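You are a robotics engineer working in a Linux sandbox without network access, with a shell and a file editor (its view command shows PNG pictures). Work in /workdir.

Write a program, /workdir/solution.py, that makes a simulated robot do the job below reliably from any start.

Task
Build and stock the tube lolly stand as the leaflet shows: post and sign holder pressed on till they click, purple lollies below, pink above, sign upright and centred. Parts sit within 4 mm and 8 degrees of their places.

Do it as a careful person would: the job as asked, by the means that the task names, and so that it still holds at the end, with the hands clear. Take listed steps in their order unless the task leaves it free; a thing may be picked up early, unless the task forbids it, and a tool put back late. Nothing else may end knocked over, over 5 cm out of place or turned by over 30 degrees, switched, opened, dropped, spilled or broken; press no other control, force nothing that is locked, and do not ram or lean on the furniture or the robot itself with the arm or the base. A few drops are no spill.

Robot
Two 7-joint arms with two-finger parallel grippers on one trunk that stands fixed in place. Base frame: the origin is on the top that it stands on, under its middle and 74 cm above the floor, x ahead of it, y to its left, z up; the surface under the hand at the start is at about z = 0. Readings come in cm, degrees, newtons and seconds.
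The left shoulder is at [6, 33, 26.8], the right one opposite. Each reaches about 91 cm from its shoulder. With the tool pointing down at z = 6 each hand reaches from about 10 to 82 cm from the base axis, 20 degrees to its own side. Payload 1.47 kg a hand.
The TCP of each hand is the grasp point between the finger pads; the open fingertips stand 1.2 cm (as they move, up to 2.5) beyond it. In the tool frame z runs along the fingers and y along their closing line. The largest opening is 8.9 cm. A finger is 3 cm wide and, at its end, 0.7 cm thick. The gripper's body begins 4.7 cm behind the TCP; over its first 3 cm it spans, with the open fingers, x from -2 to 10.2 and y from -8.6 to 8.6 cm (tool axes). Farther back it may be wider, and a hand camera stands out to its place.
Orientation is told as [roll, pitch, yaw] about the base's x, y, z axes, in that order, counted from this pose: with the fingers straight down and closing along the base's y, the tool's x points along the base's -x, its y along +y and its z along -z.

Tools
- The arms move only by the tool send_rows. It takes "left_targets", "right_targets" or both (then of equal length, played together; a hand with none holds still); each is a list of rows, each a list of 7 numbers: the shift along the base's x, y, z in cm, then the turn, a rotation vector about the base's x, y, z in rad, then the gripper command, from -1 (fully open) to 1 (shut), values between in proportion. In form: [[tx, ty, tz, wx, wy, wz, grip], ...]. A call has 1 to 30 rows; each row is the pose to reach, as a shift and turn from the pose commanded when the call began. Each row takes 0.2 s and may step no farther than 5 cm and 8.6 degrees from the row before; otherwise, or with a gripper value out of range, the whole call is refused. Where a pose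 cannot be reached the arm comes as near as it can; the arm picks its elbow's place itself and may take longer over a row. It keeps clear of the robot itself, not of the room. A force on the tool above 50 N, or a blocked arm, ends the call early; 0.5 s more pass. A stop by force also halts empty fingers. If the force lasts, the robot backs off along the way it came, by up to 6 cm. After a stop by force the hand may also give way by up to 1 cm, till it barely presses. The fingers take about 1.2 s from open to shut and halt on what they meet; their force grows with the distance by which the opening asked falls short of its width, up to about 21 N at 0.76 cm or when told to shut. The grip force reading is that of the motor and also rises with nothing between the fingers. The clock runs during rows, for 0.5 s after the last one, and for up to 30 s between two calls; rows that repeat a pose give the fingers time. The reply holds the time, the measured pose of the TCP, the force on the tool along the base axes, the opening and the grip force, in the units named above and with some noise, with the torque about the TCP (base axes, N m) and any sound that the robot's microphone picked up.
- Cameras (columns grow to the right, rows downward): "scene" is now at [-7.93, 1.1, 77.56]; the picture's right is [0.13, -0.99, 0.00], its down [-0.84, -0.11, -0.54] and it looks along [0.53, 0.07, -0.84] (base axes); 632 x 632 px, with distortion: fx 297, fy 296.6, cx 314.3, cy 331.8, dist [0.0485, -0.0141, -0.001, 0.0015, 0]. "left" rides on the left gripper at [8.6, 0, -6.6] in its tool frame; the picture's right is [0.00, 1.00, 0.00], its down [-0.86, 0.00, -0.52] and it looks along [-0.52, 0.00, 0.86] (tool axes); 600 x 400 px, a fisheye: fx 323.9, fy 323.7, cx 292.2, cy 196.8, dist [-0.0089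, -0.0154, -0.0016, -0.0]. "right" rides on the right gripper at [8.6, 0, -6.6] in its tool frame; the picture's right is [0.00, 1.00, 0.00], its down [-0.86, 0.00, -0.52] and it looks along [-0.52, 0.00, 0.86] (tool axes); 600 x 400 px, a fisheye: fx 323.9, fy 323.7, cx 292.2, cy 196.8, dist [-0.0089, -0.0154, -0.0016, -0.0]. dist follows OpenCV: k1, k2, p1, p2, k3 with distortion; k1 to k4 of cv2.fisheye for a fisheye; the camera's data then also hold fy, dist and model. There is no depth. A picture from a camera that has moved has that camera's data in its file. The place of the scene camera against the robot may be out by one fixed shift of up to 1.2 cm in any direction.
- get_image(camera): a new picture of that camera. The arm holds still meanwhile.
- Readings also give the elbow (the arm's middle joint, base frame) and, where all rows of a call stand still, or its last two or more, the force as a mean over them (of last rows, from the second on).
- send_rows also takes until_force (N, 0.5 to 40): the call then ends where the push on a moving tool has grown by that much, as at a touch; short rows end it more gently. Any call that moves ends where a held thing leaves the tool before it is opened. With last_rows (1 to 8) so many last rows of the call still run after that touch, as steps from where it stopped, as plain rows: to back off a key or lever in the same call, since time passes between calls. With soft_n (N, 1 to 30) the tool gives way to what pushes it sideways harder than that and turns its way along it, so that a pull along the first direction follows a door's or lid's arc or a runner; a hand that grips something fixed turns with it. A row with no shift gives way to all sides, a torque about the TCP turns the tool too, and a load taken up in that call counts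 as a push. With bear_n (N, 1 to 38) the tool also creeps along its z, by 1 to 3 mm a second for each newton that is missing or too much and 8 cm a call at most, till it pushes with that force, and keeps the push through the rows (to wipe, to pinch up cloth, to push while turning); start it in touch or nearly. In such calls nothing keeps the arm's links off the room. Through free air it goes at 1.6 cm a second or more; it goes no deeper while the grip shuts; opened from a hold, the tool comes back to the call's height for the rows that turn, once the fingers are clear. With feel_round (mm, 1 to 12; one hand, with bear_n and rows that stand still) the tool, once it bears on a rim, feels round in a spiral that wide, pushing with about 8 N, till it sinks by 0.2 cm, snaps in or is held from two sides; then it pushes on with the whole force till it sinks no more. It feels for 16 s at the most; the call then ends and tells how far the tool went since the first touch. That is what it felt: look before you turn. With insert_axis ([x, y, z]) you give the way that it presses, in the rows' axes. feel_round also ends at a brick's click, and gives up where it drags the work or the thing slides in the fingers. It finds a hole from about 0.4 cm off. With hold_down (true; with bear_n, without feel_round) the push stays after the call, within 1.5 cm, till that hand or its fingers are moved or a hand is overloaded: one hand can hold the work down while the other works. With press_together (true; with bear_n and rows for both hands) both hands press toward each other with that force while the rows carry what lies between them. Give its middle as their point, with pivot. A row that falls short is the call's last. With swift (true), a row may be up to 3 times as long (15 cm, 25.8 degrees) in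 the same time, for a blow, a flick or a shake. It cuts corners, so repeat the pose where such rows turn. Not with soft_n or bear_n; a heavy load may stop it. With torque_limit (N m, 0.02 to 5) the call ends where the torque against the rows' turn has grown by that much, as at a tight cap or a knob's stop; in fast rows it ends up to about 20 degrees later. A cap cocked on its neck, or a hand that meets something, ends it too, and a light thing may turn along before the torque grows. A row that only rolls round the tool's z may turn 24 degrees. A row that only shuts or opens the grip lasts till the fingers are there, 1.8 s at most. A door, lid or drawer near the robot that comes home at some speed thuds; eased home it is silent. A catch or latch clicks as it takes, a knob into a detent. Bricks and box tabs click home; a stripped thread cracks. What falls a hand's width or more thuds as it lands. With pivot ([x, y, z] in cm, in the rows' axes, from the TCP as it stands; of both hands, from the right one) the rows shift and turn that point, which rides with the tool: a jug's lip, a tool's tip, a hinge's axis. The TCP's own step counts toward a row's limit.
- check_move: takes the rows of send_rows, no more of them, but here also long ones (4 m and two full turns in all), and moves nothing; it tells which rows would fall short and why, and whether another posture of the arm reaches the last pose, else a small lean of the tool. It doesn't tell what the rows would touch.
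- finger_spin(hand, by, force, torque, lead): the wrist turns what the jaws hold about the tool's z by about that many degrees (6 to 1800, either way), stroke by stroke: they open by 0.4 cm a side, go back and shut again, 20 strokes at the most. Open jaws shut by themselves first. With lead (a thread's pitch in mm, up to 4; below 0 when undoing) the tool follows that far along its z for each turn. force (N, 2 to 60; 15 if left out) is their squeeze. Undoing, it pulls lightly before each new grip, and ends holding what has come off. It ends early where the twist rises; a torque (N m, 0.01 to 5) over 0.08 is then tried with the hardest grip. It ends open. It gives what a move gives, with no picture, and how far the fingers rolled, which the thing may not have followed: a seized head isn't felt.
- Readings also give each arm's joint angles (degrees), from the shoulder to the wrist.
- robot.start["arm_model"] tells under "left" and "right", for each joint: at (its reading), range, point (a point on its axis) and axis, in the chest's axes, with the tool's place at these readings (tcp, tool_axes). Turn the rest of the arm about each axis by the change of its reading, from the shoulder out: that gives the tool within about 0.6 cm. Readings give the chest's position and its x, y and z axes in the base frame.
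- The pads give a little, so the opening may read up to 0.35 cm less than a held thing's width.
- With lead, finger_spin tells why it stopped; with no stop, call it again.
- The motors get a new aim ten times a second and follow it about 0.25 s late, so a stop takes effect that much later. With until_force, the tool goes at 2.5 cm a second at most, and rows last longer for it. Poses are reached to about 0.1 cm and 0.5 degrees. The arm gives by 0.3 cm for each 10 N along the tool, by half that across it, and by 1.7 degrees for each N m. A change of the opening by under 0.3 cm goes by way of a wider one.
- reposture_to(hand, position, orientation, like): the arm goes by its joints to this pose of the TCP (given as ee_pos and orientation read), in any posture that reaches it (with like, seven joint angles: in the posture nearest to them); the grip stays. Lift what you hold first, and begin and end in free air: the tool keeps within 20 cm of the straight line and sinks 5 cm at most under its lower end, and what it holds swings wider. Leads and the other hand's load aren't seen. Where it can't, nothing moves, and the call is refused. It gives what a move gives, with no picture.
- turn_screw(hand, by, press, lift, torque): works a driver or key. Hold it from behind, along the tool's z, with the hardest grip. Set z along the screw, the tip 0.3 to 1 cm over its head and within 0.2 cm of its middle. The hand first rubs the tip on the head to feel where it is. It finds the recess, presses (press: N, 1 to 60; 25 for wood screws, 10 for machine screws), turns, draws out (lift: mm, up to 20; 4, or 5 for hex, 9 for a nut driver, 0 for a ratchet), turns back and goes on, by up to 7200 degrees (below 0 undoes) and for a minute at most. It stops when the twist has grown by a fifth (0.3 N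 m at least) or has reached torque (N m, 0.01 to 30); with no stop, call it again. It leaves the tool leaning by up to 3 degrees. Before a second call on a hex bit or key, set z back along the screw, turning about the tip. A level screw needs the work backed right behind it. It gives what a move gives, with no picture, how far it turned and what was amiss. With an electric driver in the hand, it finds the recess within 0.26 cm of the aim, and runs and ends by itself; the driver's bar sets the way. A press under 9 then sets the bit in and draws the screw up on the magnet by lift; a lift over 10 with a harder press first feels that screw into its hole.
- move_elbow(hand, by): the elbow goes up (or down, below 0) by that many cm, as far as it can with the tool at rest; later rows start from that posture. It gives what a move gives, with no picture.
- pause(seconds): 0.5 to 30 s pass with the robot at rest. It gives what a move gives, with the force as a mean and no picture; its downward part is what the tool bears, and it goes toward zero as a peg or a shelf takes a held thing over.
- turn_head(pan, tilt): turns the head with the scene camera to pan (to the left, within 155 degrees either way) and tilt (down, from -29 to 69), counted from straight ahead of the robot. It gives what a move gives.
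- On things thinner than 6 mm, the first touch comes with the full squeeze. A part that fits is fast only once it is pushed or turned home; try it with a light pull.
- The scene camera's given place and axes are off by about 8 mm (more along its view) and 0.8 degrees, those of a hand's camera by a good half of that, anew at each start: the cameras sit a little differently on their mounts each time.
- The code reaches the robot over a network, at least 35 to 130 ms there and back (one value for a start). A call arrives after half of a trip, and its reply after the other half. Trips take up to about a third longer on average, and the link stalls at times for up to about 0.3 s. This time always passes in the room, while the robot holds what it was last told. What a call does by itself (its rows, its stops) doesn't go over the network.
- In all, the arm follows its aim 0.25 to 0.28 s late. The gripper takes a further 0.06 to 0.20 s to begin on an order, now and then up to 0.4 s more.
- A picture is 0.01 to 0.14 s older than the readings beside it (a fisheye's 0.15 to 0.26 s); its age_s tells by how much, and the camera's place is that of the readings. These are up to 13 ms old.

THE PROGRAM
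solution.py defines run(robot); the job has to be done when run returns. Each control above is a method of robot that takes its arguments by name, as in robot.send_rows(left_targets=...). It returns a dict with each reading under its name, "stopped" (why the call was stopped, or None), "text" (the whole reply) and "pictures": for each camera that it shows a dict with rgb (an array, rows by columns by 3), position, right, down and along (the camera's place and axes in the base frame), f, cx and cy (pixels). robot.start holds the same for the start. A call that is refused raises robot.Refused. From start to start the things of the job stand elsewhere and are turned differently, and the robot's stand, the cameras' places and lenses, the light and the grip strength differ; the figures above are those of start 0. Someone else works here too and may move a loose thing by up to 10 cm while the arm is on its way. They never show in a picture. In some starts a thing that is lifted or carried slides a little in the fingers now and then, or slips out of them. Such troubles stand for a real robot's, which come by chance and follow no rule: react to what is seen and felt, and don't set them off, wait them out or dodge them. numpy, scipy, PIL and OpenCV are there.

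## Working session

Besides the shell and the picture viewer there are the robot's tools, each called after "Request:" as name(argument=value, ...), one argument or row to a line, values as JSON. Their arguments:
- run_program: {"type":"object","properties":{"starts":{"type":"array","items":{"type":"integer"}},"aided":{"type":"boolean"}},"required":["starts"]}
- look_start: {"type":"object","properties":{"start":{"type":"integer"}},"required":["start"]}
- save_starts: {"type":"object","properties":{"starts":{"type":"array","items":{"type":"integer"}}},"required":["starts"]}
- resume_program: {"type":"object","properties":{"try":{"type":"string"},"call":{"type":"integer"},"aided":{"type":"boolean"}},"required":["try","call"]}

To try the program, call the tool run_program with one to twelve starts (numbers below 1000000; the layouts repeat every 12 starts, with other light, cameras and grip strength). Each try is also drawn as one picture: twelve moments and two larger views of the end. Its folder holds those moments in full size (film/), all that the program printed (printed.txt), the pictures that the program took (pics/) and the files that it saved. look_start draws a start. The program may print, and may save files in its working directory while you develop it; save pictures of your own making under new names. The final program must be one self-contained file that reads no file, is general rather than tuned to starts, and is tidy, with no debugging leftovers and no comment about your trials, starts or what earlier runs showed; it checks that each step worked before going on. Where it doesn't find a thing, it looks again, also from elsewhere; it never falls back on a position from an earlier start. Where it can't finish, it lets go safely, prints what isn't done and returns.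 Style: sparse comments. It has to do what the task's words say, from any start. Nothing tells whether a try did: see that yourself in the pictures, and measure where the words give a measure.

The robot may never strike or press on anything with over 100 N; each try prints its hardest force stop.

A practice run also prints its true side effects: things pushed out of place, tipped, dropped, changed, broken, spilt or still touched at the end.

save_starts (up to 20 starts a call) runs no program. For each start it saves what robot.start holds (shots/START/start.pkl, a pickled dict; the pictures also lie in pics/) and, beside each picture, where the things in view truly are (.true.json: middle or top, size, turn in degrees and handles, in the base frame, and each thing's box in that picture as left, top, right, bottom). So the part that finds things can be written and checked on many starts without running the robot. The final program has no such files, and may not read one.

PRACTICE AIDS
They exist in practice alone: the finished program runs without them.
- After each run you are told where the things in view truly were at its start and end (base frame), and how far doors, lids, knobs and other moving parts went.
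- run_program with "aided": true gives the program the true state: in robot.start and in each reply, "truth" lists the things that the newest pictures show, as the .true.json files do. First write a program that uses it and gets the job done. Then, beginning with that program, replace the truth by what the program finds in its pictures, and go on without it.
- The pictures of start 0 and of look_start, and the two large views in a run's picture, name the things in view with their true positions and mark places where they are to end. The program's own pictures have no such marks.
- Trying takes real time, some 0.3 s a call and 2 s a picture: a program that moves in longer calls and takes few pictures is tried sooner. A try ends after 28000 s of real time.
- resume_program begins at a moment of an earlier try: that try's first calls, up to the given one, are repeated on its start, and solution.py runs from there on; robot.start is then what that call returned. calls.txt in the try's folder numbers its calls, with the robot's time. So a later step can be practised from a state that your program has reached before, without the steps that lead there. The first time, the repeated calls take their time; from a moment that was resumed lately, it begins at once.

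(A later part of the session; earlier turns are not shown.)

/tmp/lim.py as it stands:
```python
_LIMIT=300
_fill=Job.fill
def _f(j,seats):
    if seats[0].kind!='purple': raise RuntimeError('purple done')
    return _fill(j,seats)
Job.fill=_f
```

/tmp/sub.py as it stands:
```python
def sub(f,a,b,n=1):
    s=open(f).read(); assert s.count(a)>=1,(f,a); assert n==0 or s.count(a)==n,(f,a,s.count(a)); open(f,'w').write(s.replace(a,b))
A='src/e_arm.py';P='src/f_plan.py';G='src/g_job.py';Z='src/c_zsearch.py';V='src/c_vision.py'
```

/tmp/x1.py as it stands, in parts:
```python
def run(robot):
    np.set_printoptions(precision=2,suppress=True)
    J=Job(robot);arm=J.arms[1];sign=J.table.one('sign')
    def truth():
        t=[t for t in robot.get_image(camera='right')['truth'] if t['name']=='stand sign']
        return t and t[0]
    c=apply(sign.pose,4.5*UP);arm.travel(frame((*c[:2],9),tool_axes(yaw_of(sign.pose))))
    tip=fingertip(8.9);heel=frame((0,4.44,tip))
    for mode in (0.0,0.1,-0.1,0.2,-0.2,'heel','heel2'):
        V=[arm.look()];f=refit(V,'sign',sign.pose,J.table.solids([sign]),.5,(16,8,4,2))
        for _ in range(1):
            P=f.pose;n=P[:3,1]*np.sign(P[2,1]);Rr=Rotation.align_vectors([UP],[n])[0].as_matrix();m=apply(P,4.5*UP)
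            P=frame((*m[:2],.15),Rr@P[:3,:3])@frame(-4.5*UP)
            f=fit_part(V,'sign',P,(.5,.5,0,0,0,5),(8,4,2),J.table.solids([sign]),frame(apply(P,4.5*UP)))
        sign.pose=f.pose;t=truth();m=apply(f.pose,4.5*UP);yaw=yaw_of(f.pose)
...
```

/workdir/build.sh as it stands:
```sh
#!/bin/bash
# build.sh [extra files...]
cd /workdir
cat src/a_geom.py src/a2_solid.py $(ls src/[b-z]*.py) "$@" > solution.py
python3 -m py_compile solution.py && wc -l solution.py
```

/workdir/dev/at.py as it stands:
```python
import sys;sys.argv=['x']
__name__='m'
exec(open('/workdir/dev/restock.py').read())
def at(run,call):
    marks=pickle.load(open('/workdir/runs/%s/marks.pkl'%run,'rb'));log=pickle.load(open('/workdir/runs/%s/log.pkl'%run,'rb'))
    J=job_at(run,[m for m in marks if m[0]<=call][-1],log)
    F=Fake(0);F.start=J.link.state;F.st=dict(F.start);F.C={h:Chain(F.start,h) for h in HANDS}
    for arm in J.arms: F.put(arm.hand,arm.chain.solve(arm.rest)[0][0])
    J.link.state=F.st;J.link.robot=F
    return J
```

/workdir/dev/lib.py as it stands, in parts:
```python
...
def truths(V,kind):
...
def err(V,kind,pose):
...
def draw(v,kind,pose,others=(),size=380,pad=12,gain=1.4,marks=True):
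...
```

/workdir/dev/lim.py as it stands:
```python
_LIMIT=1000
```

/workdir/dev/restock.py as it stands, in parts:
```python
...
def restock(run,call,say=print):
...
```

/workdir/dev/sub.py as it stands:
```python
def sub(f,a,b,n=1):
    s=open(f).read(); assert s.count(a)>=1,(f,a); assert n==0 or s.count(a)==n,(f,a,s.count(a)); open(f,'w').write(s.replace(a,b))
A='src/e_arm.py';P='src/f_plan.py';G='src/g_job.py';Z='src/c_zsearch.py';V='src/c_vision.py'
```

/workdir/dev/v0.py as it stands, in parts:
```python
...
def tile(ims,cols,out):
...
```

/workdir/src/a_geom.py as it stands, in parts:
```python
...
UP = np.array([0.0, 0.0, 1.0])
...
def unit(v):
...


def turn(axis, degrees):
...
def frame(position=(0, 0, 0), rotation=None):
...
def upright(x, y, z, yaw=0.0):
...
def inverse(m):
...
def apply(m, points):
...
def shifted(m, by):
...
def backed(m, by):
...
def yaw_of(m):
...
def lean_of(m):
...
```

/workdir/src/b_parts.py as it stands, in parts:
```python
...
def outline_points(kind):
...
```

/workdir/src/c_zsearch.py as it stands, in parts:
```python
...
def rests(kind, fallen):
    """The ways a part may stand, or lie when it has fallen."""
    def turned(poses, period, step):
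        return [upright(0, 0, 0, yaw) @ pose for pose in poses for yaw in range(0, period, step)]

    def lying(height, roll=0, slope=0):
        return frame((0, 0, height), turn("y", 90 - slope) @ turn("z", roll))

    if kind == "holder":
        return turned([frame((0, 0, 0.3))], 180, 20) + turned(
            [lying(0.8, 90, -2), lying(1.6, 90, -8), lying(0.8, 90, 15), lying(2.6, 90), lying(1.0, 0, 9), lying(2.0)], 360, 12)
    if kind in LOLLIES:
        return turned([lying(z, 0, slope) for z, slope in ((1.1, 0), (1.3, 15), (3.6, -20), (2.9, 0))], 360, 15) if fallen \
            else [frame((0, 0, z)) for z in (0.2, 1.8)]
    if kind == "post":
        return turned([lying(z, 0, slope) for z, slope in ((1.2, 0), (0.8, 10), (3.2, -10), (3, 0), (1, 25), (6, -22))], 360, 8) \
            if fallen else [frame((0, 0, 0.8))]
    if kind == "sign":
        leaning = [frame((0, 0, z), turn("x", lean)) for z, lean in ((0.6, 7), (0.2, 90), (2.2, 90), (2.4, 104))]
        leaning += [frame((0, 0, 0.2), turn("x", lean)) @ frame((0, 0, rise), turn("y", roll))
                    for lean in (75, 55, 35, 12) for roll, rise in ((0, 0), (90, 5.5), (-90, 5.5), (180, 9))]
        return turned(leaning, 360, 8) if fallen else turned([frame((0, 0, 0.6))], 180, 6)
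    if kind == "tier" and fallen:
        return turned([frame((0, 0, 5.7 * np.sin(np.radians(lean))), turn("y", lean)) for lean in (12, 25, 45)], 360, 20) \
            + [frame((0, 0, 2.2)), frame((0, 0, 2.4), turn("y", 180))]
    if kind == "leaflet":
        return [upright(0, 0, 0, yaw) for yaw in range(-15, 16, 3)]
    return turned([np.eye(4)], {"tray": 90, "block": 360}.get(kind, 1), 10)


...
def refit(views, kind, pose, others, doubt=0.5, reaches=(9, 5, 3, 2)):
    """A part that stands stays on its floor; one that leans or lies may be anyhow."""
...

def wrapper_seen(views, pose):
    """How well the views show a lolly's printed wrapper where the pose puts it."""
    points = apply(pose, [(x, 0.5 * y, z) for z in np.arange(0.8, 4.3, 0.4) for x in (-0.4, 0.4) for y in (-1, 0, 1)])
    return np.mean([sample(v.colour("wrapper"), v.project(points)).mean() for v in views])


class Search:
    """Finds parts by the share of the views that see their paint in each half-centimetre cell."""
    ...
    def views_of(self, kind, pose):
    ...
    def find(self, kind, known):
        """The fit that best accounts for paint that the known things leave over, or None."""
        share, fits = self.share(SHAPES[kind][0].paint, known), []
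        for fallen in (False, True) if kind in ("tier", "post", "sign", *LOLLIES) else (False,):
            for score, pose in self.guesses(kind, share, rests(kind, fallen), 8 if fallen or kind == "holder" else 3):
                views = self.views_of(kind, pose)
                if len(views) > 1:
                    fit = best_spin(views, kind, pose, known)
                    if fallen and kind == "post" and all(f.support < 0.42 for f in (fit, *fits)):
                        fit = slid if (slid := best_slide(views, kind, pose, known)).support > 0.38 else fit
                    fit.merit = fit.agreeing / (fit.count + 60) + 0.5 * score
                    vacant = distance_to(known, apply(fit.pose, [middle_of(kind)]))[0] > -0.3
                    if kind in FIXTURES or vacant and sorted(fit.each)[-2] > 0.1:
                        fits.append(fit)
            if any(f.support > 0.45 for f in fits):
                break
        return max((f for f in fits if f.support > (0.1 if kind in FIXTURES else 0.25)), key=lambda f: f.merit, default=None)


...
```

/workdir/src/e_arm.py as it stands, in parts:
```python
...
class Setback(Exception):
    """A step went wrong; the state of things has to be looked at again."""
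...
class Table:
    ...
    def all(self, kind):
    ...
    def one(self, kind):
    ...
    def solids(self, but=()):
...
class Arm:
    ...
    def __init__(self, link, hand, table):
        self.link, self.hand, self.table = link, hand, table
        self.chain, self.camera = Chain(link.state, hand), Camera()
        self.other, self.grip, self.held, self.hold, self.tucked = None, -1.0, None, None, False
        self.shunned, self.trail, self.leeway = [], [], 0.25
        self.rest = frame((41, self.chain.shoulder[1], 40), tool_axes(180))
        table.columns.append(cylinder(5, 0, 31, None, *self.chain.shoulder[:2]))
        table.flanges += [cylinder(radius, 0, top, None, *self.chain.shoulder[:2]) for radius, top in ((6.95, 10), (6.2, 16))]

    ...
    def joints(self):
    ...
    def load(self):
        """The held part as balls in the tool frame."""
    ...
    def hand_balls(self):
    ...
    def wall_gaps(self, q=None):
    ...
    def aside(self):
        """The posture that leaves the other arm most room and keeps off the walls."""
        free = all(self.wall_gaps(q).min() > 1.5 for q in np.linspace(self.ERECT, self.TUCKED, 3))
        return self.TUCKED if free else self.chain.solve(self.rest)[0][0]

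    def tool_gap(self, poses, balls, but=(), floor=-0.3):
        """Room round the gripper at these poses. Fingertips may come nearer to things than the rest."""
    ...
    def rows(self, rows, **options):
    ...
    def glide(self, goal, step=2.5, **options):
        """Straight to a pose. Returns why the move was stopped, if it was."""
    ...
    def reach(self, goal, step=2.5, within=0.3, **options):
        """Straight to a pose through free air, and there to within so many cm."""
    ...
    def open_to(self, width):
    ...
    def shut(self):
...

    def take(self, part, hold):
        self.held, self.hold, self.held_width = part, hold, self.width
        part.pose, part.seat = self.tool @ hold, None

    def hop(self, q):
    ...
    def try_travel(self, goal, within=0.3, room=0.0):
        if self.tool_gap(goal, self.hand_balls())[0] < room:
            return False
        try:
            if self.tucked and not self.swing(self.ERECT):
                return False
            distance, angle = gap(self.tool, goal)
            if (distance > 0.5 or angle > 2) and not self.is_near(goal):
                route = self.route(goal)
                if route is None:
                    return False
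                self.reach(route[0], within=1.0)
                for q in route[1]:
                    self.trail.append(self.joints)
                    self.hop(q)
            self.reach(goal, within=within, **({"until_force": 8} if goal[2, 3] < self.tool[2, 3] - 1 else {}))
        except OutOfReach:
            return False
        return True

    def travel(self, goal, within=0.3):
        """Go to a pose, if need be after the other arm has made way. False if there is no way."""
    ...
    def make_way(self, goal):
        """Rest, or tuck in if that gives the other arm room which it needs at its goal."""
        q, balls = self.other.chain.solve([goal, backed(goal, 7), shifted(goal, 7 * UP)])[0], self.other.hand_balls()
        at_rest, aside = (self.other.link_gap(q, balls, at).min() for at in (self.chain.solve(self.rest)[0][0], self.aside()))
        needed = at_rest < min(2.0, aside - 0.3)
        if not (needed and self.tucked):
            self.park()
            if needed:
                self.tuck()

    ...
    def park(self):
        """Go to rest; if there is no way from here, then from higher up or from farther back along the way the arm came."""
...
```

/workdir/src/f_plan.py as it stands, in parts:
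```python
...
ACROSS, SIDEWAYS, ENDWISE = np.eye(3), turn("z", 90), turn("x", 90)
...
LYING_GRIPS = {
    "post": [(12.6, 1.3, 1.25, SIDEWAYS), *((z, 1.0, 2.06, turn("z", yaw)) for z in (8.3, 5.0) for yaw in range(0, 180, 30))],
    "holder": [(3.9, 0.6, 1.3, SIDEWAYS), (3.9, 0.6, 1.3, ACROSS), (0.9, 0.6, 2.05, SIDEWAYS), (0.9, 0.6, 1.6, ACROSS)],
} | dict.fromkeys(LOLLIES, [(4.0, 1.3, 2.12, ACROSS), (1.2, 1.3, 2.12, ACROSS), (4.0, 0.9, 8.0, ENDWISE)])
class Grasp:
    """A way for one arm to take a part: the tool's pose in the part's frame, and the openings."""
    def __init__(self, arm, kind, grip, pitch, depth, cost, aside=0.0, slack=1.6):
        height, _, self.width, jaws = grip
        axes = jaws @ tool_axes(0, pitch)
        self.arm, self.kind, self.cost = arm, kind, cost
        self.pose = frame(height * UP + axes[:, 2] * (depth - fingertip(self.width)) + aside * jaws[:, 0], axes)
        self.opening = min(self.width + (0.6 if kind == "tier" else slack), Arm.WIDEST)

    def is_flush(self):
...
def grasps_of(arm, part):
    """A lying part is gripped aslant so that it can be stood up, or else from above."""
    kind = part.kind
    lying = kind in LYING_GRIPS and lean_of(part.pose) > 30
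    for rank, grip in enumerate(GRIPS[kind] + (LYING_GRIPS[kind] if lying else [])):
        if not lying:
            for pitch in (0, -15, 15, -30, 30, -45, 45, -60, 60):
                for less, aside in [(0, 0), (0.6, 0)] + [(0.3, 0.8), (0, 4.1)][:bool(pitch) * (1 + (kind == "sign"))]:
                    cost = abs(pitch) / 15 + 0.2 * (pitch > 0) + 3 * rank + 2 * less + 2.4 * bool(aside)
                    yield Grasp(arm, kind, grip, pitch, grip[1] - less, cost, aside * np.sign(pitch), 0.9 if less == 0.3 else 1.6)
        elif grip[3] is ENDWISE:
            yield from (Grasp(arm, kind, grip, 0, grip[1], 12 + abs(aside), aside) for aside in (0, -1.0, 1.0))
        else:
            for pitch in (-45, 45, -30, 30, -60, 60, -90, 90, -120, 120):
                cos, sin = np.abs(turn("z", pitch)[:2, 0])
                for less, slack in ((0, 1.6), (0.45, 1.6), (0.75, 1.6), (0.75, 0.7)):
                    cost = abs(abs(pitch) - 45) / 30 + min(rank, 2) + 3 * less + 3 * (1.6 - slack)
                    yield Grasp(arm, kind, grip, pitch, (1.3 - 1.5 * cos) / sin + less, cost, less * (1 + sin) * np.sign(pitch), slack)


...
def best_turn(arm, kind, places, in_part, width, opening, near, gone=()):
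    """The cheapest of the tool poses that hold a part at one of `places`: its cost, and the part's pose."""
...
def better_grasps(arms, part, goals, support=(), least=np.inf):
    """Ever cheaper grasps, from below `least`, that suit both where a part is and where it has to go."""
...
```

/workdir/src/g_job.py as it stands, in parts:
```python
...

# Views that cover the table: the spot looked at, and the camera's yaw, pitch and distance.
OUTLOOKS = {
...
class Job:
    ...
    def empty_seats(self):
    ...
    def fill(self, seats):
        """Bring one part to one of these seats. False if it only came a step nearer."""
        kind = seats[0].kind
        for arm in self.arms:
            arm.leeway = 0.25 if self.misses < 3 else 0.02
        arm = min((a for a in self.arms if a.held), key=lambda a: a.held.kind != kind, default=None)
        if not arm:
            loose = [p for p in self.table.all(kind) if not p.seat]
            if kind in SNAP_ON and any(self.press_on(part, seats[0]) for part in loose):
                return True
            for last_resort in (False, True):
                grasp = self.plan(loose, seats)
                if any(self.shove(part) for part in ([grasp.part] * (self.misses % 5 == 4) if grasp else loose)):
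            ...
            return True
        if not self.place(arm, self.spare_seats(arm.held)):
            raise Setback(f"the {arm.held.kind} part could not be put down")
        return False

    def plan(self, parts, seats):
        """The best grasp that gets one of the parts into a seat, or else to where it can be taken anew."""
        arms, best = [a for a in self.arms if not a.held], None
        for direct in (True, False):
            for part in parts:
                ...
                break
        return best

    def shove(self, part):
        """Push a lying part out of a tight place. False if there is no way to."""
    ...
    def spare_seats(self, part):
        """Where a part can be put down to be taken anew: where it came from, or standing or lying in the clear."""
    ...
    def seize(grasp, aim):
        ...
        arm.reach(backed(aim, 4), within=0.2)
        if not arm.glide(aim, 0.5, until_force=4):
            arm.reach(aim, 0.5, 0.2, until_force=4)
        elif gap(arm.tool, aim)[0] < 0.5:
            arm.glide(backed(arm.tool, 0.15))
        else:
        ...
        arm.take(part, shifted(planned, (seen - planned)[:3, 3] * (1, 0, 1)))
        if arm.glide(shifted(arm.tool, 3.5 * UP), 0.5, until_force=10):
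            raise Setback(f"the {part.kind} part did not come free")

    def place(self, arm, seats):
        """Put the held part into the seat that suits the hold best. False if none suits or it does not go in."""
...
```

```bash
cd /workdir && sed -n 1,30p src/c_vision.py; sed -n 60,82p src/c_vision.py; sed -n 116,128p src/c_vision.py; sed -n 186,224p src/c_vision.py
```

```text
# ---------------------------------------------------------------- pictures

def ramp(x, low, high):
    return np.clip((x - low) / (high - low), 0, 1)


def sample(image, uv):
    flat = np.asarray(uv, np.float32).reshape(-1, uv.shape[-2], 2)
    return cv2.remap(image, flat, None, cv2.INTER_LINEAR, borderMode=cv2.BORDER_CONSTANT)


class Camera:
    """What a run learns about one hand camera: the error of its mount and the table's colour in it."""

    def __init__(self):
        self.mount, self.tints = np.eye(4), []


class View:
    """A fisheye picture with its camera's place."""

    def __init__(self, picture, camera, screens):
        axes = np.array([picture[k] for k in ("right", "down", "along")], float).T
        self.told = frame(picture["position"], Rotation.from_matrix(axes).as_matrix())
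        self.focal, self.centre = np.array([picture["f"], picture["fy"]]), np.array([picture["cx"], picture["cy"]])
        self.lens, self.camera, self.screens = [float(k) for k in picture["dist"][:4]], camera, screens
        self.rgb = np.asarray(picture["rgb"])[..., :3]
        self.size = np.array(self.rgb.shape[1::-1])
    def kept(self, name, make):
        if name not in self.cache:
            self.cache[name] = make()
        return self.cache[name]

    def sharp(self):
        return self.kept("sharp", lambda: cv2.GaussianBlur(self.rgb.astype(np.float32), (0, 0), 0.7))

    def raw_tint(self):
        """Log of red over green, of blue over green, and of green."""
        def make():
            c = np.log(cv2.GaussianBlur(self.rgb.astype(np.float32), (0, 0), 1.0) + 4)
            return np.dstack([c[..., 0] - c[..., 1], c[..., 2] - c[..., 1], c[..., 1]])
        return self.kept("raw", make)

    def tint(self):
        return self.raw_tint() - np.median(self.camera.tints, 0).astype(np.float32)

    def learn_table(self):
        grid = np.mgrid[0:60:2, -44:56:2, 0:1].reshape(3, -1).T
        uv = self.project(grid)
        self.camera.tints.append(np.median(sample(self.raw_tint(), uv[self.shows(uv)])[0], 0))



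# ---------------------------------------------------------------- fitting shapes to edges

class Edges:
    """The edges that a part should show in a view, and where the picture has them."""

    def __init__(self, view, kind, pose, reach, others=()):
        self.view, eye = view, view.pose[:3, 3]
        own = [s.moved(pose) for s in SHAPES[kind]]
        spacing = round(max(np.linalg.norm(own[0].centre - eye) / 70, 0.04 * own[0].half.max(), 0.2), 1)
        points, tangents, bevelled = (np.vstack(a) for a in zip(*(s.edges(eye, spacing) for s in own if s.paint or kind in LOLLIES)))
        ranges, sight = np.linalg.norm(points - eye, axis=1), unit(points - eye)
    def misfit(self, pose, eye):
        uv = self.view.pixels(apply(inverse(eye) @ pose, self.local))
        return ((uv - self.found) * self.normal).sum(1)


class Fit:
    """Robust least squares of edge misfits. `scene(x)` lists (view, camera pose, kind, part pose)."""

    def __init__(self, scene, spread, reaches, others=(), on_round=None):
        spread = np.append(spread, 0.4)  # the last unknown is by how many pixels blur swells an outline
        x = np.zeros(len(spread))
        for reach in reaches:
            if on_round:
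                on_round(x[:-1])
            edges = [Edges(view, kind, pose, reach, others) for view, _, kind, pose in scene(x[:-1])]
            trust = np.concatenate([e.weight for e in edges])
            outline = np.concatenate([e.outline for e in edges])

            def misfit(y):
                return np.concatenate([e.misfit(pose, eye) for e, (_, eye, _, pose) in zip(edges, scene(y[:-1]))]) + y[-1] * outline

            r = misfit(x)
            jac = np.column_stack([(misfit(x + 1e-3 * d) - r) / 1e-3 for d in np.eye(len(x))])
            start, noise = x.copy(), max(1.0, reach / 2.5)
            for soft in np.geomspace(reach, max(0.5, reach / 5), 5):
                w = trust / (1 + ((r + jac @ (x - start)) / soft) ** 2) / noise ** 2
                info = jac.T @ (jac * w[:, None]) + np.diag(spread ** -2.0)
                x = start - np.linalg.solve(info, jac.T @ (w * r) + start / spread ** 2)
        agree = trust * np.exp(-0.5 * (misfit(x) / 1.0) ** 2)
        cuts = np.cumsum([len(e.weight) for e in edges])[:-1]
        self.x, self.count, self.agreeing = x[:-1], len(agree), agree.sum()
        self.support = self.agreeing / max(self.count, 25)
        self.each = [a.sum() / max(len(a), 15) for a in np.split(agree, cuts)]


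def middle_of(kind):
    """The middle of what is seen best of a part."""
    return np.mean([s.pose[:3, 3] for s in SHAPES[kind] if s.paint], 0)
```

```bash
cd /workdir && sed -i 's/^    c=apply(sign.pose,4.5\*UP);arm.travel/    arm.look().learn_table();c=apply(sign.pose,4.5*UP);arm.travel/' /tmp/x1.py && ./build.sh /tmp/res.py /tmp/x1.py
```

```text
2043 solution.py
```

Request:
resume_program(
  try="048_start131",
  call=402,
  aided=true,
)

```text
start 131: the program ran to its end; ended at 928 s after 130 calls; force stops 4, the hardest at 51 N; side effects: none; picture: runs/057_start131/film.png
truly, at the start (base frame, cm): weighted stand foot middle [35.3, 7.7, 1.9], turned -81.0 degrees; upper tier middle [14.6, 21.5, 1.2], turned 3.0 degrees; stand sign middle [23.2, -9.7, 5.1], turned -93.0 degrees; purple tube lolly middle [21.5, 40.1, 4.0], turned -33.0 degrees; purple tube lolly middle [34.6, 49.5, 4.0], turned -44.0 degrees; purple tube lolly middle [44.2, 20.9, 4.0], turned -128.0 degrees; purple tube lolly middle [33.1, 27.9, 4.0], turned -94.0 degrees; pink tube lolly middle [41.4, -16.4, 4.0], turned 129.0 degrees; pink tube lolly middle [41.4, -31.5, 4.4], turned -46.0 degrees; pink tube lolly middle [14.6, -19.5, 4.0], turned -55.0 degrees; pink tube lolly middle [29.7, -10.7, 4.0], turned 81.0 degrees; stand post middle [16.2, 9.1, 8.2], turned -84.0 degrees; sign holder middle [13.2, -10.4, 3.9], turned 172.0 degrees; leaflet middle [59.7, -1.0, 13.3], turned -94.0 degrees; sign rest middle [23.2, -9.7, 1.0], turned -93.0 degrees; grape lolly tray middle [33.0, 39.0, 1.1], turned -90.0 degrees
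truly, at the end (base frame, cm): weighted stand foot middle [35.4, 7.7, 1.9], turned -81.0 degrees; upper tier middle [35.4, 7.7, 13.8], turned -81.0 degrees; stand sign middle [29.1, -5.8, 0.2], turned -96.0 degrees; purple tube lolly middle [36.4, 1.1, 5.8], turned -99.0 degrees; purple tube lolly middle [28.8, 6.6, 5.8], turned 175.0 degrees; purple tube lolly middle [41.9, 8.7, 5.8], turned -134.0 degrees; purple tube lolly middle [34.4, 14.3, 5.8], turned -130.0 degrees; pink tube lolly middle [32.9, 4.4, 17.0], turned 138.0 degrees; pink tube lolly middle [32.1, 10.1, 17.0], turned -66.0 degrees; pink tube lolly middle [37.8, 11.0, 17.0], turned -16.0 degrees; pink tube lolly middle [38.7, 5.3, 17.0], turned 60.0 degrees; stand post middle [35.4, 7.7, 9.4], turned -81.0 degrees; sign holder middle [35.3, 7.7, 19.0], turned 99.0 degrees; sign rest middle [18.0, -9.7, 1.0], turned -93.0 degrees; parts block middle [16.6, 5.6, 1.3], turned -84.0 degrees; strawberry lolly tray middle [36.4, -27.9, 1.1], turned -98.0 degrees
0.0 err [ 0.08 -0.01 -0.05] 0.4 |4: z1.40 w8.89 |8: z1.37 w8.93 |15: z1.24 w9.00 |30: z1.22 w9.00 up w 9.0 0.4 released 8.2
0.1 err [-0.55  0.65 -7.95] -0.4 |4: z1.79 w8.90 |8: z1.74 w8.91 |15: z1.66 w8.91 |30: z1.61 w8.94 up w 0.0 0.2 released 0.2
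-0.1 err [ 0.09 -0.03 -0.05] -0.4 |4: z1.49 w8.87 |8: z1.35 w8.93 |15: z1.28 w8.96 |30: z1.28 w8.96 up w 6.69 0.3 released 0.2
0.2 err [ 1.88 -0.06 -0.05] -0.1 |4: z1.48 w8.88 |8: z1.40 w8.95 |15: z1.27 w8.94 |30: z1.12 w9.10 up w 0.01 0.2 released 0.2
-0.2 err [ 1.73 -0.07 -0.05] -1.8 |4: z1.49 w8.89 |8: z1.37 w8.90 |15: z1.25 w8.99 |30: z1.15 w9.07 up w 0.0 0.2 released 0.2
heel err [ 4.48 -0.28 -0.05] -0.5 2.04 |4: z1.36 w8.92 |8: z1.35 w8.92 |15: z1.29 w8.95 |30: z1.21 w9.06 up w 0.0 0.2 released 0.2
heel2 err [ 3.62 -0.33 -0.05] -0.2 2.03 |4: z1.34 w8.90 |8: z1.33 w8.95 |15: z1.30 w8.95 |30: z1.25 w8.99 up w 3.01 0.1 released 0.2
```

```bash
cd /workdir && cat > /tmp/a.py <<'E'
import sys;sys.argv=['x'];__name__='m'
exec(open('/workdir/dev/restock.py').read())
ims=[]
for run,call in (('048_start136',413),('048_start132',399)):
    J,V=restock(run,call);s=J.table.all('sign');t=truths(V,'sign')[0];print(t)
    W=views_of(V,np.array(t['centre']),4)
    for v in W:
        P=s[0].pose if s else frame(t['centre'])
        ims.append(draw(v,'sign',P,J.table.solids(s),pad=40))
    if s: print(s[0].pose)
tile(ims,4,'a.png')
E
python3 /tmp/a.py
```

```text
== 048_start136 413 18 views 4s missing ['sign'] empty 1
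{'name': 'stand sign', 'centre': [32.8, 2.4, 17.5], 'size': [11.0, 0.3, 9.0], 'yaw': -81.0, 'tilt': 6, 'foot_top_z': [13.0, 22.0]}
== 048_start132 399 19 views 4s missing [] empty 1
    sign  [ 34.61 -12.19  13.17] lean 5 [-0.54 -4.53  0.15 -0.52  0.52]
{'name': 'stand sign', 'centre': [34.8, -7.6, 17.5], 'size': [11.0, 0.3, 9.0], 'yaw': -97.0, 'tilt': 4, 'foot_top_z': [13.0, 22.0]}
[[ -0.13   0.99  -0.08  34.61]
 [ -0.99  -0.13   0.01 -12.19]
 [  0.     0.08   1.    13.17]
 [  0.     0.     0.     1.  ]]
```

View /workdir/pics/a.png

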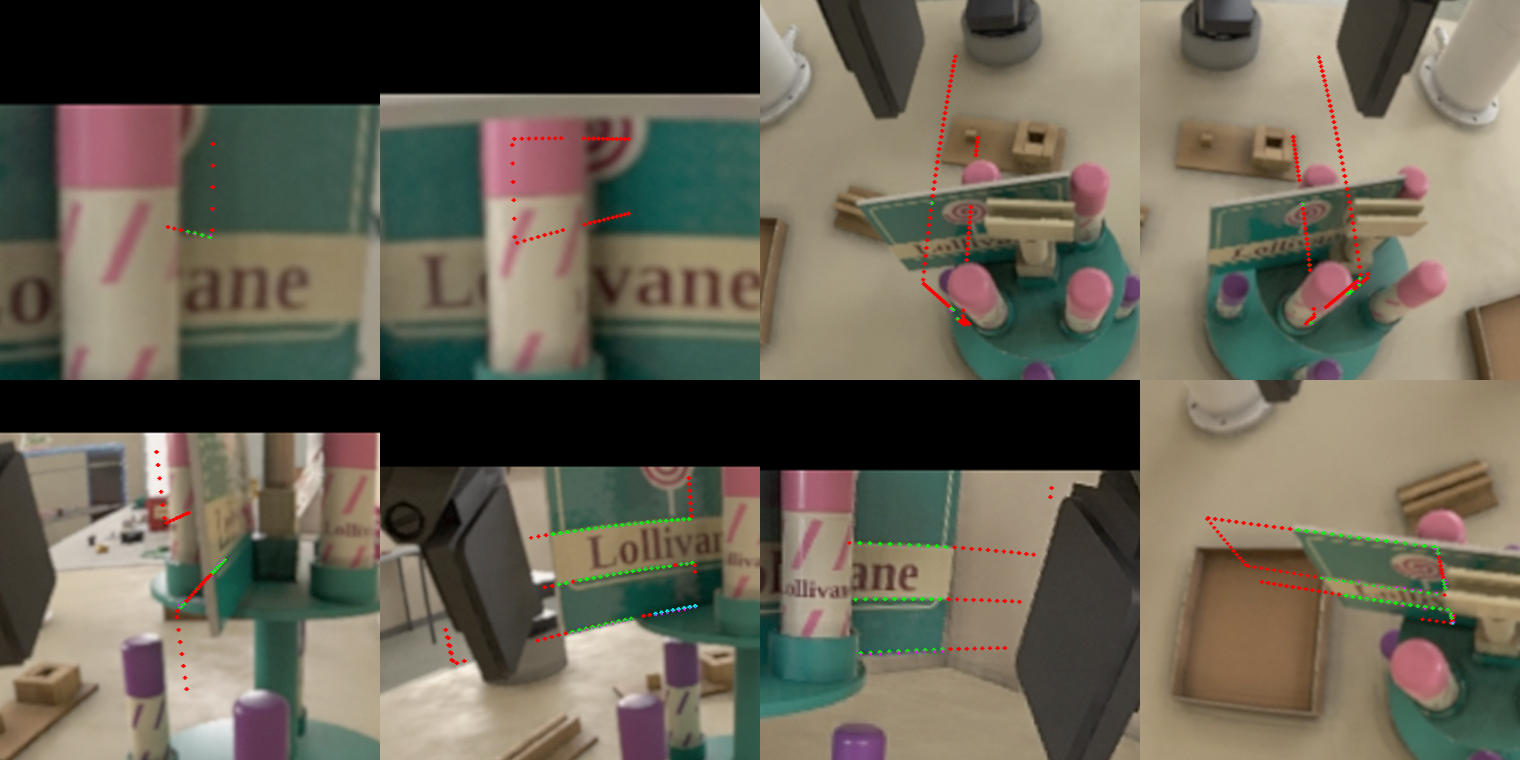

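```bash
cd /workdir && cat > /tmp/e.py <<'E'
exec(open('/workdir/dev/sub.py').read())
sub(Z,'''def wrapper_seen(views, pose):''','''def best_in_plane(views, pose, others):
    """Where only a patch of a fallen sign stands out, the sign may lie elsewhere in that plane, or on another edge."""
    def lowest(at):
        return apply(at, outline_points("sign"))[:, 2].min()

    starts = []
    for roll in (0, 90, 180, 270):
        rolled = pose @ frame(4.5 * UP, turn("y", roll)) @ frame(-4.5 * UP)
        along = unit(np.cross(UP, rolled[:3, 1])) if abs(rolled[2, 1]) < 0.9 else rolled[:3, 0]
        starts += [shifted(rolled, (lowest(pose) - lowest(rolled)) * UP + slide * along) for slide in np.arange(-6, 6.1, 1.5)]
    return max((refit(views, "sign", start, others, reaches=(16, 8, 4, 2)) for start in starts), key=lambda f: f.agreeing)


def wrapper_seen(views, pose):''')
sub(Z,'''                    fit.merit = fit.agreeing''','''                    if fallen and kind == "sign" and all(f.support < 0.55 for f in (fit, *fits)):
                        fit = best_in_plane(views, fit.pose, known)
                    fit.merit = fit.agreeing''')
sub(Z,"((0.6, 7), (0.2, 90),","((0.6, 7), (0.05, 4), (0.2, 90),")
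E
python3 /tmp/e.py; cat > /tmp/a.py <<'E'
import sys;A=sys.argv[1:];sys.argv=['x'];__name__='m'
exec(open('/workdir/dev/restock.py').read())
for s in A:
    run='048_start'+s;marks=pickle.load(open('/workdir/runs/%s/marks.pkl'%run,'rb'))
    drop=[int(l.split()[0]) for l in open('runs/%s/dev.txt'%run) if 'DROP' in l]
    for call in [m[0] for m in marks if m[1]=='stock' and drop and m[0]>drop[0]][:3 if s in('132','136') else 1]:
        t=time.time();J,V=restock(run,call,lambda *a:None);S=J.table.all('sign');T=truths(V,'sign')
        f=S and refit(Search(V,(0,0),(1,1)).views_of('sign',S[0].pose),'sign',S[0].pose,J.table.solids(S))
        print(s,call,T and (T[0]['centre'],T[0]['tilt']),S and err(V,'sign',S[0].pose),S and round(f.support,2),'%.0fs'%(time.time()-t),flush=True)
E
export OMP_NUM_THREADS=1; (python3 /tmp/a.py 136 128 129 130 > /tmp/o1 2>&1 & python3 /tmp/a.py 132 131 134 135 > /tmp/o2 2>&1; wait); cat /tmp/o1 /tmp/o2
```

```text
136 413 ([32.8, 2.4, 17.5], 6) [-0.1   0.03  0.15 -0.26 -0.52] 0.63 13s
136 464 ([32.8, 2.4, 17.5], 6) [-0.08  0.01  0.12 -0.03 -0.46] 0.55 12s
136 519 ([32.8, 2.4, 17.5], 6) [-1.06 -1.39  0.16 -0.43  3.83] 0.32 2s
128 426 ([14.2, -2.0, 1.5], 72) [ 0.14 -0.05  0.16  0.12  1.89] 0.81 5s
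129 487 ([28.8, -10.2, 1.1], 84) [0.17 0.13 0.01 0.24 1.52] 0.7 5s
130 395 ([30.9, -10.6, 0.5], 88) [-0.01 -0.03 -0.05 -0.6   0.82] 0.72 8s
132 399 ([34.8, -7.6, 17.5], 4) [ 0.05 -0.08  0.22 -0.51  0.34] 0.66 17s
132 461 ([34.8, -7.6, 17.5], 4) [-0.54 -4.54  0.16 -0.49  0.53] 0.31 2s
132 518 ([34.8, -7.6, 17.5], 4) [-0.   -0.01  0.03 -0.17  0.7 ] 0.62 17s
131 402 ([31.1, -8.5, 0.2], 90) [ 0.09 -0.04  0.07  0.25  1.08] 0.83 5s
134 438 ([25.2, -2.3, 1.5], 72) [-0.19 -0.02  0.07 -0.41  2.15] 0.84 28s
135 532 ([26.6, -6.5, 4.5], 0) [-0.02 -0.07  0.03 -0.19  0.26] 0.74 4s
```

```bash
cd /workdir && cp -r src keep/src_1800 && cat > /tmp/e.py <<'E'
exec(open('/workdir/dev/sub.py').read())
sub(P,'''        self.opening = min(self.width + (0.6 if kind == "tier" else slack), Arm.WIDEST)
''','''        self.opening = min(self.width + (0.6 if kind == "tier" else slack), max(Arm.WIDEST, self.width + 0.3))
''')
sub(P,'''    lying = kind in LYING_GRIPS and lean_of(part.pose) > 30
''','''    lying = kind in LYING_GRIPS and lean_of(part.pose) > 30
    if kind == "sign" and abs(part.pose[2, 1]) > 0.8:
        for jaws, aside in itertools.product((ENDWISE, ENDWISE @ turn("z", 180)), (3, 2, 1, 0, -1.5, -3)):
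            yield Grasp(arm, kind, (4.5, 0, 9.0, jaws), 0, 0, 15 - aside, aside)
''')
sub(A,'''        self.shunned, self.trail, self.leeway = [], [], 0.25
''','''        self.shunned, self.trail, self.leeway, self.offering = [], [], 0.25, False
''')
sub(A,'''        free = all(self.wall_gaps(q)''','''        if self.offering:
            return self.joints
        free = all(self.wall_gaps(q)''')
sub(A,'''        if self.tool_gap(goal, self.hand_balls())[0] < room:''','''        if self.offering or self.tool_gap(goal, self.hand_balls())[0] < room:''')
sub(A,'''        if not (needed and self.tucked):''','''        if not (needed and self.tucked or self.offering):''')
sub(A,'''        part.pose, part.seat = self.tool @ hold, None
''','''        part.pose, part.seat, part.lost = self.tool @ hold, None, False
''')
sub(G,'''# Views that cover the table''','''# Where one hand can hold the sign out, aslant, with its top edge towards the other.
MEETINGS = {hand: [upright(x, y, 30, yaw + swing) @ frame(rotation=turn("x", 45))
                   for x in (24, 32) for y in (0, -10, 10) for swing in (0, -25, 25)] for hand, yaw in (("left", 0), ("right", 180))}

# Views that cover the table''')
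sub(G,'''        if not self.place(arm, self.spare_seats(arm.held)):
            raise Setback(f"the {arm.held.kind} part could not be put down")
''','''        if not self.place(arm, self.spare_seats(arm.held)) and not (arm.held.kind == kind == "sign" and self.hand_over(arm, seats)):
            raise Setback(f"the {arm.held.kind} part could not be put down")
''')
sub(G,'''                break
        return best
''','''                break
        if not best and parts and parts[0].kind == "sign" and len(arms) == 2:
            return min((g for a in arms for g in better_grasps([a], parts[0], MEETINGS[a.hand])), key=lambda g: g.total, default=None)
        return best

    def hand_over(self, giver, seats):
        """Hold the sign out for the other hand, which takes it as its seat needs."""
        sign, hold = giver.held, giver.hold
        offers = [best_turn(giver, "sign", [place], inverse(hold), giver.width, giver.width, []) for place in MEETINGS[giver.hand]]
        for cost, pose in sorted(offers, key=lambda offer: offer[0])[:8]:
            giver.other.park()
            if np.isfinite(cost) and giver.travel(pose @ inverse(hold)):
                giver.held, giver.offering = None, True
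                try:
                    if (grasp := self.plan([sign], seats)) and self.pick(grasp):
                        return True
                finally:
                    if giver.offering:
                        giver.offering = False
                        giver.take(sign, hold)
        return False
''')
sub(G,'''        arms, best = [a for a in self.arms if not a.held], None
''','''        arms, best = [a for a in self.arms if not a.held and not a.offering], None
''')
sub(G,'''        if not arm.glide(aim, 0.5, until_force=4):
            arm.reach(aim, 0.5, 0.2, until_force=4)
''','''        if grasp.width > Arm.WIDEST:
            arm.ease_over(aim)
            part.pose = arm.tool @ inverse(grasp.pose)
        elif not arm.glide(aim, 0.5, until_force=4):
            arm.reach(aim, 0.5, 0.2, until_force=4)
''')
sub(G,'''        if arm.glide(shifted(arm.tool, 3.5 * UP), 0.5, until_force=10):''','''        if arm.other.offering:
            arm.other.offering = False
            arm.other.open_to(Arm.WIDEST)
            arm.other.reach(backed(arm.other.tool, 9), 0.4, 0.5)
        if arm.glide(shifted(arm.tool, 3.5 * UP), 0.5, until_force=10):''')
sub(A,'''    def take(self, part, hold):''','''    def ease_over(self, aim):
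        """Grip a thing that is as wide as the jaws open: the pads slip over its edges only where they are well centred."""
        for aside in (0, 0.06, -0.06, 0.13, -0.13):
            self.open_to(self.WIDEST)
            self.reach(aim @ frame((0, aside, -0.8)), 0.5, 0.03, until_force=4)
            self.rows([np.zeros(6)] * 14, bear_n=15)
            self.reach(aim @ frame((0, aside, -0.8)), 0.3)
            self.shut()
            if self.width > self.WIDEST - 0.3:
                return

    def take(self, part, hold):''')
E
python3 /tmp/e.py; cat > /tmp/a.py <<'E'
import sys;A=sys.argv[1:]
exec(open('/workdir/dev/at.py').read())
for x in A:
    s,call,r,l=x.split(':');J=at('048_start'+s,int(call));J.table.bounds[:2]=float(r),float(l);F=J.link.robot
    sign=J.table.one('sign');seats=J.empty_seats();t=time.time()
    for lee in (.25,.02):
        for a in J.arms: a.leeway=lee
        g=J.plan([sign],seats)
        if g: break
    print(s,lee,g and (g.arm.hand,g.total,g.cost,g.width),'%.0fs'%(time.time()-t),flush=True)
    if not g: continue
    a=g.arm;a.other.make_way(g.source@g.pose);print('  travel',a.travel(backed(g.source@g.pose,7)));a.take(sign,inverse(g.pose));a.held_width=0
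    def pick(h):
        aim=h.source@h.pose;h.arm.open_to(h.opening);ok=h.arm.travel(backed(aim,7))
        print('  offer at',sign.middle,round(yaw_of(sign.pose)),a.joints.round(),'taker',round(h.total,1),h.cost,h.pose[:3,3],ok,h.arm.joints.round());return ok
    J.pick=pick;print('  ',J.hand_over(a,seats),'%.0fs'%(time.time()-t),flush=True)
E
export OMP_NUM_THREADS=1; (python3 /tmp/a.py 131:402:-52:66.5 128:426:-63:56.5 > /tmp/o1 2>&1 & python3 /tmp/a.py 129:487:-56.5:61.5 130:395:-52:66.5 134:438:-46.5:71.5 > /tmp/o2 2>&1; wait); cat /tmp/o1 /tmp/o2
```

```text
131 0.02 ('right', np.float64(18.277725373135844), 12, 9.0) 1s
  travel True
  offer at [30.81 -7.45 33.02] 25 [ 16. -34.   0. 138.  44.  86. -17.] taker 4.7 3.4 [-4.37  0.    8.61] True [ 32. -37.   0. 136.  44.  58.  34.]
   True 2s
128 0.25 ('left', np.float64(22.03789816843868), 15, 9.0) 0s
  travel True
  offer at [33.19  7.45 33.02] -155 [  34.  -51.    0.  156.   35.   40. -141.] taker 13.0 5.4 [-4.84  0.    8.34] True [  55.  -62.   -0.  164.   14.   18. -141.]
   True 2s
129 0.25 ('right', np.float64(15.831026255605575), 12, 9.0) 1s
  travel True
  offer at [33.19 -7.45 33.02] -25 [  25.  -47.    3.  152.   42.   44. -151.] taker 5.3 3.5999999999999996 [4.37 0.   8.61] True [ 30. -36.   0. 134.  46.  66.  -2.]
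   True 2s
130 0.25 ('right', np.float64(17.500513405337006), 13, 9.0) 1s
  travel True
  offer at [30.81 -7.45 33.02] 25 [ 16. -31.   0. 137.  45.  85. -17.] taker 5.3 3.4 [-4.37  0.    8.61] True [ 32. -37.   0. 136.  44.  58.  34.]
   True 3s
134 0.25 ('left', np.float64(15.24846972333841), 12, 9.0) 1s
  travel True
   False 6s
```

```bash
cd /workdir && sed -i 's/arm.other.reach(backed(arm.other.tool, 9), 0.4, 0.5)/arm.other.reach(backed(arm.other.tool, 7), 0.4, 0.5)/' src/g_job.py && echo "_LIMIT=260" > /tmp/lim.py && python3 dev/mkresume.py 048_start131 402 -52 66.5; ./build.sh /tmp/res.py dev/rec.py /tmp/lim.py
```

```text
402 shove
2160 solution.py
```

Request:
resume_program(
  try="048_start131",
  call=402,
  aided=true,
)

```text
start 131: the program ran to its end; ended at 1218 s after 260 calls; force stops 0; side effects: none; picture: runs/058_start131/film.png
truly, at the start (base frame, cm): weighted stand foot middle [35.3, 7.7, 1.9], turned -81.0 degrees; upper tier middle [14.6, 21.5, 1.2], turned 3.0 degrees; stand sign middle [23.2, -9.7, 5.1], turned -93.0 degrees; purple tube lolly middle [21.5, 40.1, 4.0], turned -33.0 degrees; purple tube lolly middle [34.6, 49.5, 4.0], turned -44.0 degrees; purple tube lolly middle [44.2, 20.9, 4.0], turned -128.0 degrees; purple tube lolly middle [33.1, 27.9, 4.0], turned -94.0 degrees; pink tube lolly middle [41.4, -16.4, 4.0], turned 129.0 degrees; pink tube lolly middle [41.4, -31.5, 4.4], turned -46.0 degrees; pink tube lolly middle [14.6, -19.5, 4.0], turned -55.0 degrees; pink tube lolly middle [29.7, -10.7, 4.0], turned 81.0 degrees; stand post middle [16.2, 9.1, 8.2], turned -84.0 degrees; sign holder middle [13.2, -10.4, 3.9], turned 172.0 degrees; leaflet middle [59.7, -1.0, 13.3], turned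 -94.0 degrees; sign rest middle [23.2, -9.7, 1.0], turned -93.0 degrees; grape lolly tray middle [33.0, 39.0, 1.1], turned -90.0 degrees
truly, at the end (base frame, cm): weighted stand foot middle [35.4, 7.7, 1.9], turned -81.0 degrees; upper tier middle [35.4, 7.7, 13.8], turned -81.0 degrees; stand sign middle [27.7, -8.2, 0.2], turned -87.0 degrees; purple tube lolly middle [36.4, 1.1, 5.8], turned -99.0 degrees; purple tube lolly middle [28.8, 6.6, 5.8], turned 175.0 degrees; purple tube lolly middle [41.9, 8.7, 5.8], turned -134.0 degrees; purple tube lolly middle [34.4, 14.3, 5.8], turned -130.0 degrees; pink tube lolly middle [32.9, 4.4, 17.0], turned 138.0 degrees; pink tube lolly middle [32.1, 10.1, 17.0], turned -66.0 degrees; pink tube lolly middle [37.8, 11.0, 17.0], turned -16.0 degrees; pink tube lolly middle [38.7, 5.3, 17.0], turned 60.0 degrees; stand post middle [35.4, 7.7, 9.4], turned -81.0 degrees; sign holder middle [35.3, 7.7, 19.0], turned 99.0 degrees; grape lolly tray middle [33.0, 39.0, 1.1], turned -90.0 degrees; strawberry lolly tray middle [36.4, -27.9, 1.1], turned -98.0 degrees; baffle plate middle [20.0, 78.0, 0.8], turned -90.0 degrees
Setback: no way was found to grasp the sign part.
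Setback: no way was found to grasp the sign part.
Setback: no way was found to grasp the sign part.
Setback: the right hand was stopped on its way: stopped in row 2 (right hand): the force on the tool changed by as much as was asked; the commanded pose now lies on the row's line, as far along as the tool got.
Setback: no way was found to grasp the sign part.
Setback: no way was found to grasp the sign part.
RuntimeError: call limit
calls 261, real 287 s, cpu 25 s
```

```bash
cd /workdir; cut -c1-200 runs/058_start131/dev.txt | grep -v "post  \[\|holder  \[\|base " | head -50
```

```text
  33 STOCK 15 views; edges [-52.   66.5  66. ] 
  33       sign  [26.69 -8.41  0.35] lean 91 err[ 0.09 -0.04  0.07  0.25  1.08]
  33       missing [] empty 1
  33 SHOVE False sign [26.69 -8.41  0.35] -> [26.69 -8.41  0.35]
  65 STOCK 15 views; edges [-52.   66.5  66. ] 
  65       sign  [26.69 -8.41  0.35] lean 91 err[ 0.09 -0.04  0.07  0.25  1.08]
  65       missing [] empty 1
  65 SHOVE False sign [26.69 -8.41  0.35] -> [26.69 -8.41  0.35]
 105 STOCK 15 views; edges [-52.   66.5  66. ] 
 105       sign  [26.69 -8.41  0.35] lean 91 err[ 0.09 -0.04  0.07  0.25  1.08]
 105       missing [] empty 1
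 105 SHOVE False sign [26.69 -8.41  0.35] -> [26.69 -8.41  0.35]
 140 STOCK 15 views; edges [-52.   66.5  66. ] 
 140       sign  [26.69 -8.41  0.35] lean 91 err[ 0.09 -0.04  0.07  0.25  1.08]
 140       missing [] empty 1
 140 PICK sign right [26.69 -8.41  0.35] lean 91 cost 18.3 pitch 90
 162    hover err[ 0.11  0.03 -0.22  0.49  1.82] sup [0.7 0.8 0.8] n 1676
 163   [send_rows ['stopped in row 1 (right hand): the held thing left the tool']]
 172    hover err[ 0.11  0.03 -0.22  0.49  1.82] sup [0.7 0.8 0.8] n 1676
 178   ! pick the right hand was stopped on its way: stopped in row 2 (right hand): the force on the tool changed by as much as was asked; the commanded pose now lies on the row's line, as far along a
 221 STOCK 15 views; edges [-52.   66.5  66. ] 
 221       sign  [27.29 -8.27  0.3 ] lean 93 err[ 0.68  0.45 -0.1   4.78  2.58]
 221       missing [] empty 1
 221 SHOVE False sign [27.29 -8.27  0.3 ] -> [27.29 -8.27  0.3 ]
 257 STOCK 15 views; edges [-52.   66.5  66. ] 
 257       rest  [23.11 -9.72  0.  ] lean 0 err[ 2.91  0.48  0.   -6.14  0.  ]
 257       sign  [27.29 -8.27  0.3 ] lean 93 err[ 4.08  0.15 -0.1  -0.22  2.58]
 257       missing [] empty 1
 257 SHOVE False sign [27.29 -8.27  0.3 ] -> [27.29 -8.27  0.3 ]
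 260 Traceback (most recent call last):
  File "solution.py", line 2151, in run
    try: _run(REC)
         ~~~~^^^^^
  File "solution.py", line 2057, in run
    job.work()
    ~~~~~~~~^^
  File "solution.py", line 1527, in work
    self.take_stock(self.survey())
                    ~~~~~~~~~~~^^
  File "solution.py", line 1559, in survey
    views.append(arm.look())
                 ~~~~~~~~^^
  File "solution.py", line 1297, in look
    picture = self.link.call("get_image", camera=self.hand)["pictures"][self.hand]
              ~~~~~~~~~~~~~~^^^^^^^^^^^^^^^^^^^^^^^^^^^^^^^
  File "solution.py", line 979, in call
    reply = getattr(self.robot, name)(**arguments)
  File "solution.py", line 2091, in call
    if len(s.log)>_LIMIT: raise RuntimeError('call limit')
                          ^^^^^^^^^^^^^^^^^^^^^^^^^^^^^^^^
```

```bash
cd /workdir && ls && ls keep src dev && wc -l src/*.py && diff -rq src keep/src_1800; cat build.sh
```

```text
__pycache__
build.sh
dev
keep
mont.py
pics
runs
shots
solution.py
src
start0
tabl.py
dev:
at.py
b1.py
base0.py
brief.sh
calls.py
dims.py
drop.py
drop2.py
drop3.py
drop4.py
fake.py
finals.py
hard.pkl
kin0.py
lib.py
lim.py
mc.py
mc2.py
mc3.py
mk_holds.py
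mkresume.py
mount0.npy
rec.py
replay.py
restock.py
stop1.py
sub.py
t1.py
t_holder.py
t_holds.py
t_holds2.py
t_sign.py
tucks.py
v0.py

keep:
src_0815
src_1340
src_1745
src_1800
src_v1
src_v2
v1.py
v2.py

src:
a2_solid.py
a_geom.py
b_parts.py
c_vision.py
c_zsearch.py
d_motion.py
e_arm.py
f_plan.py
g_job.py
   114 src/a2_solid.py
    88 src/a_geom.py
    70 src/b_parts.py
   271 src/c_vision.py
   248 src/c_zsearch.py
   122 src/d_motion.py
   388 src/e_arm.py
   167 src/f_plan.py
   590 src/g_job.py
  2058 total
Files src/e_arm.py and keep/src_1800/e_arm.py differ
Files src/f_plan.py and keep/src_1800/f_plan.py differ
Files src/g_job.py and keep/src_1800/g_job.py differ
#!/bin/bash
# build.sh [extra files...]
cd /workdir
cat src/a_geom.py src/a2_solid.py $(ls src/[b-z]*.py) "$@" > solution.py
python3 -m py_compile solution.py && wc -l solution.py
```

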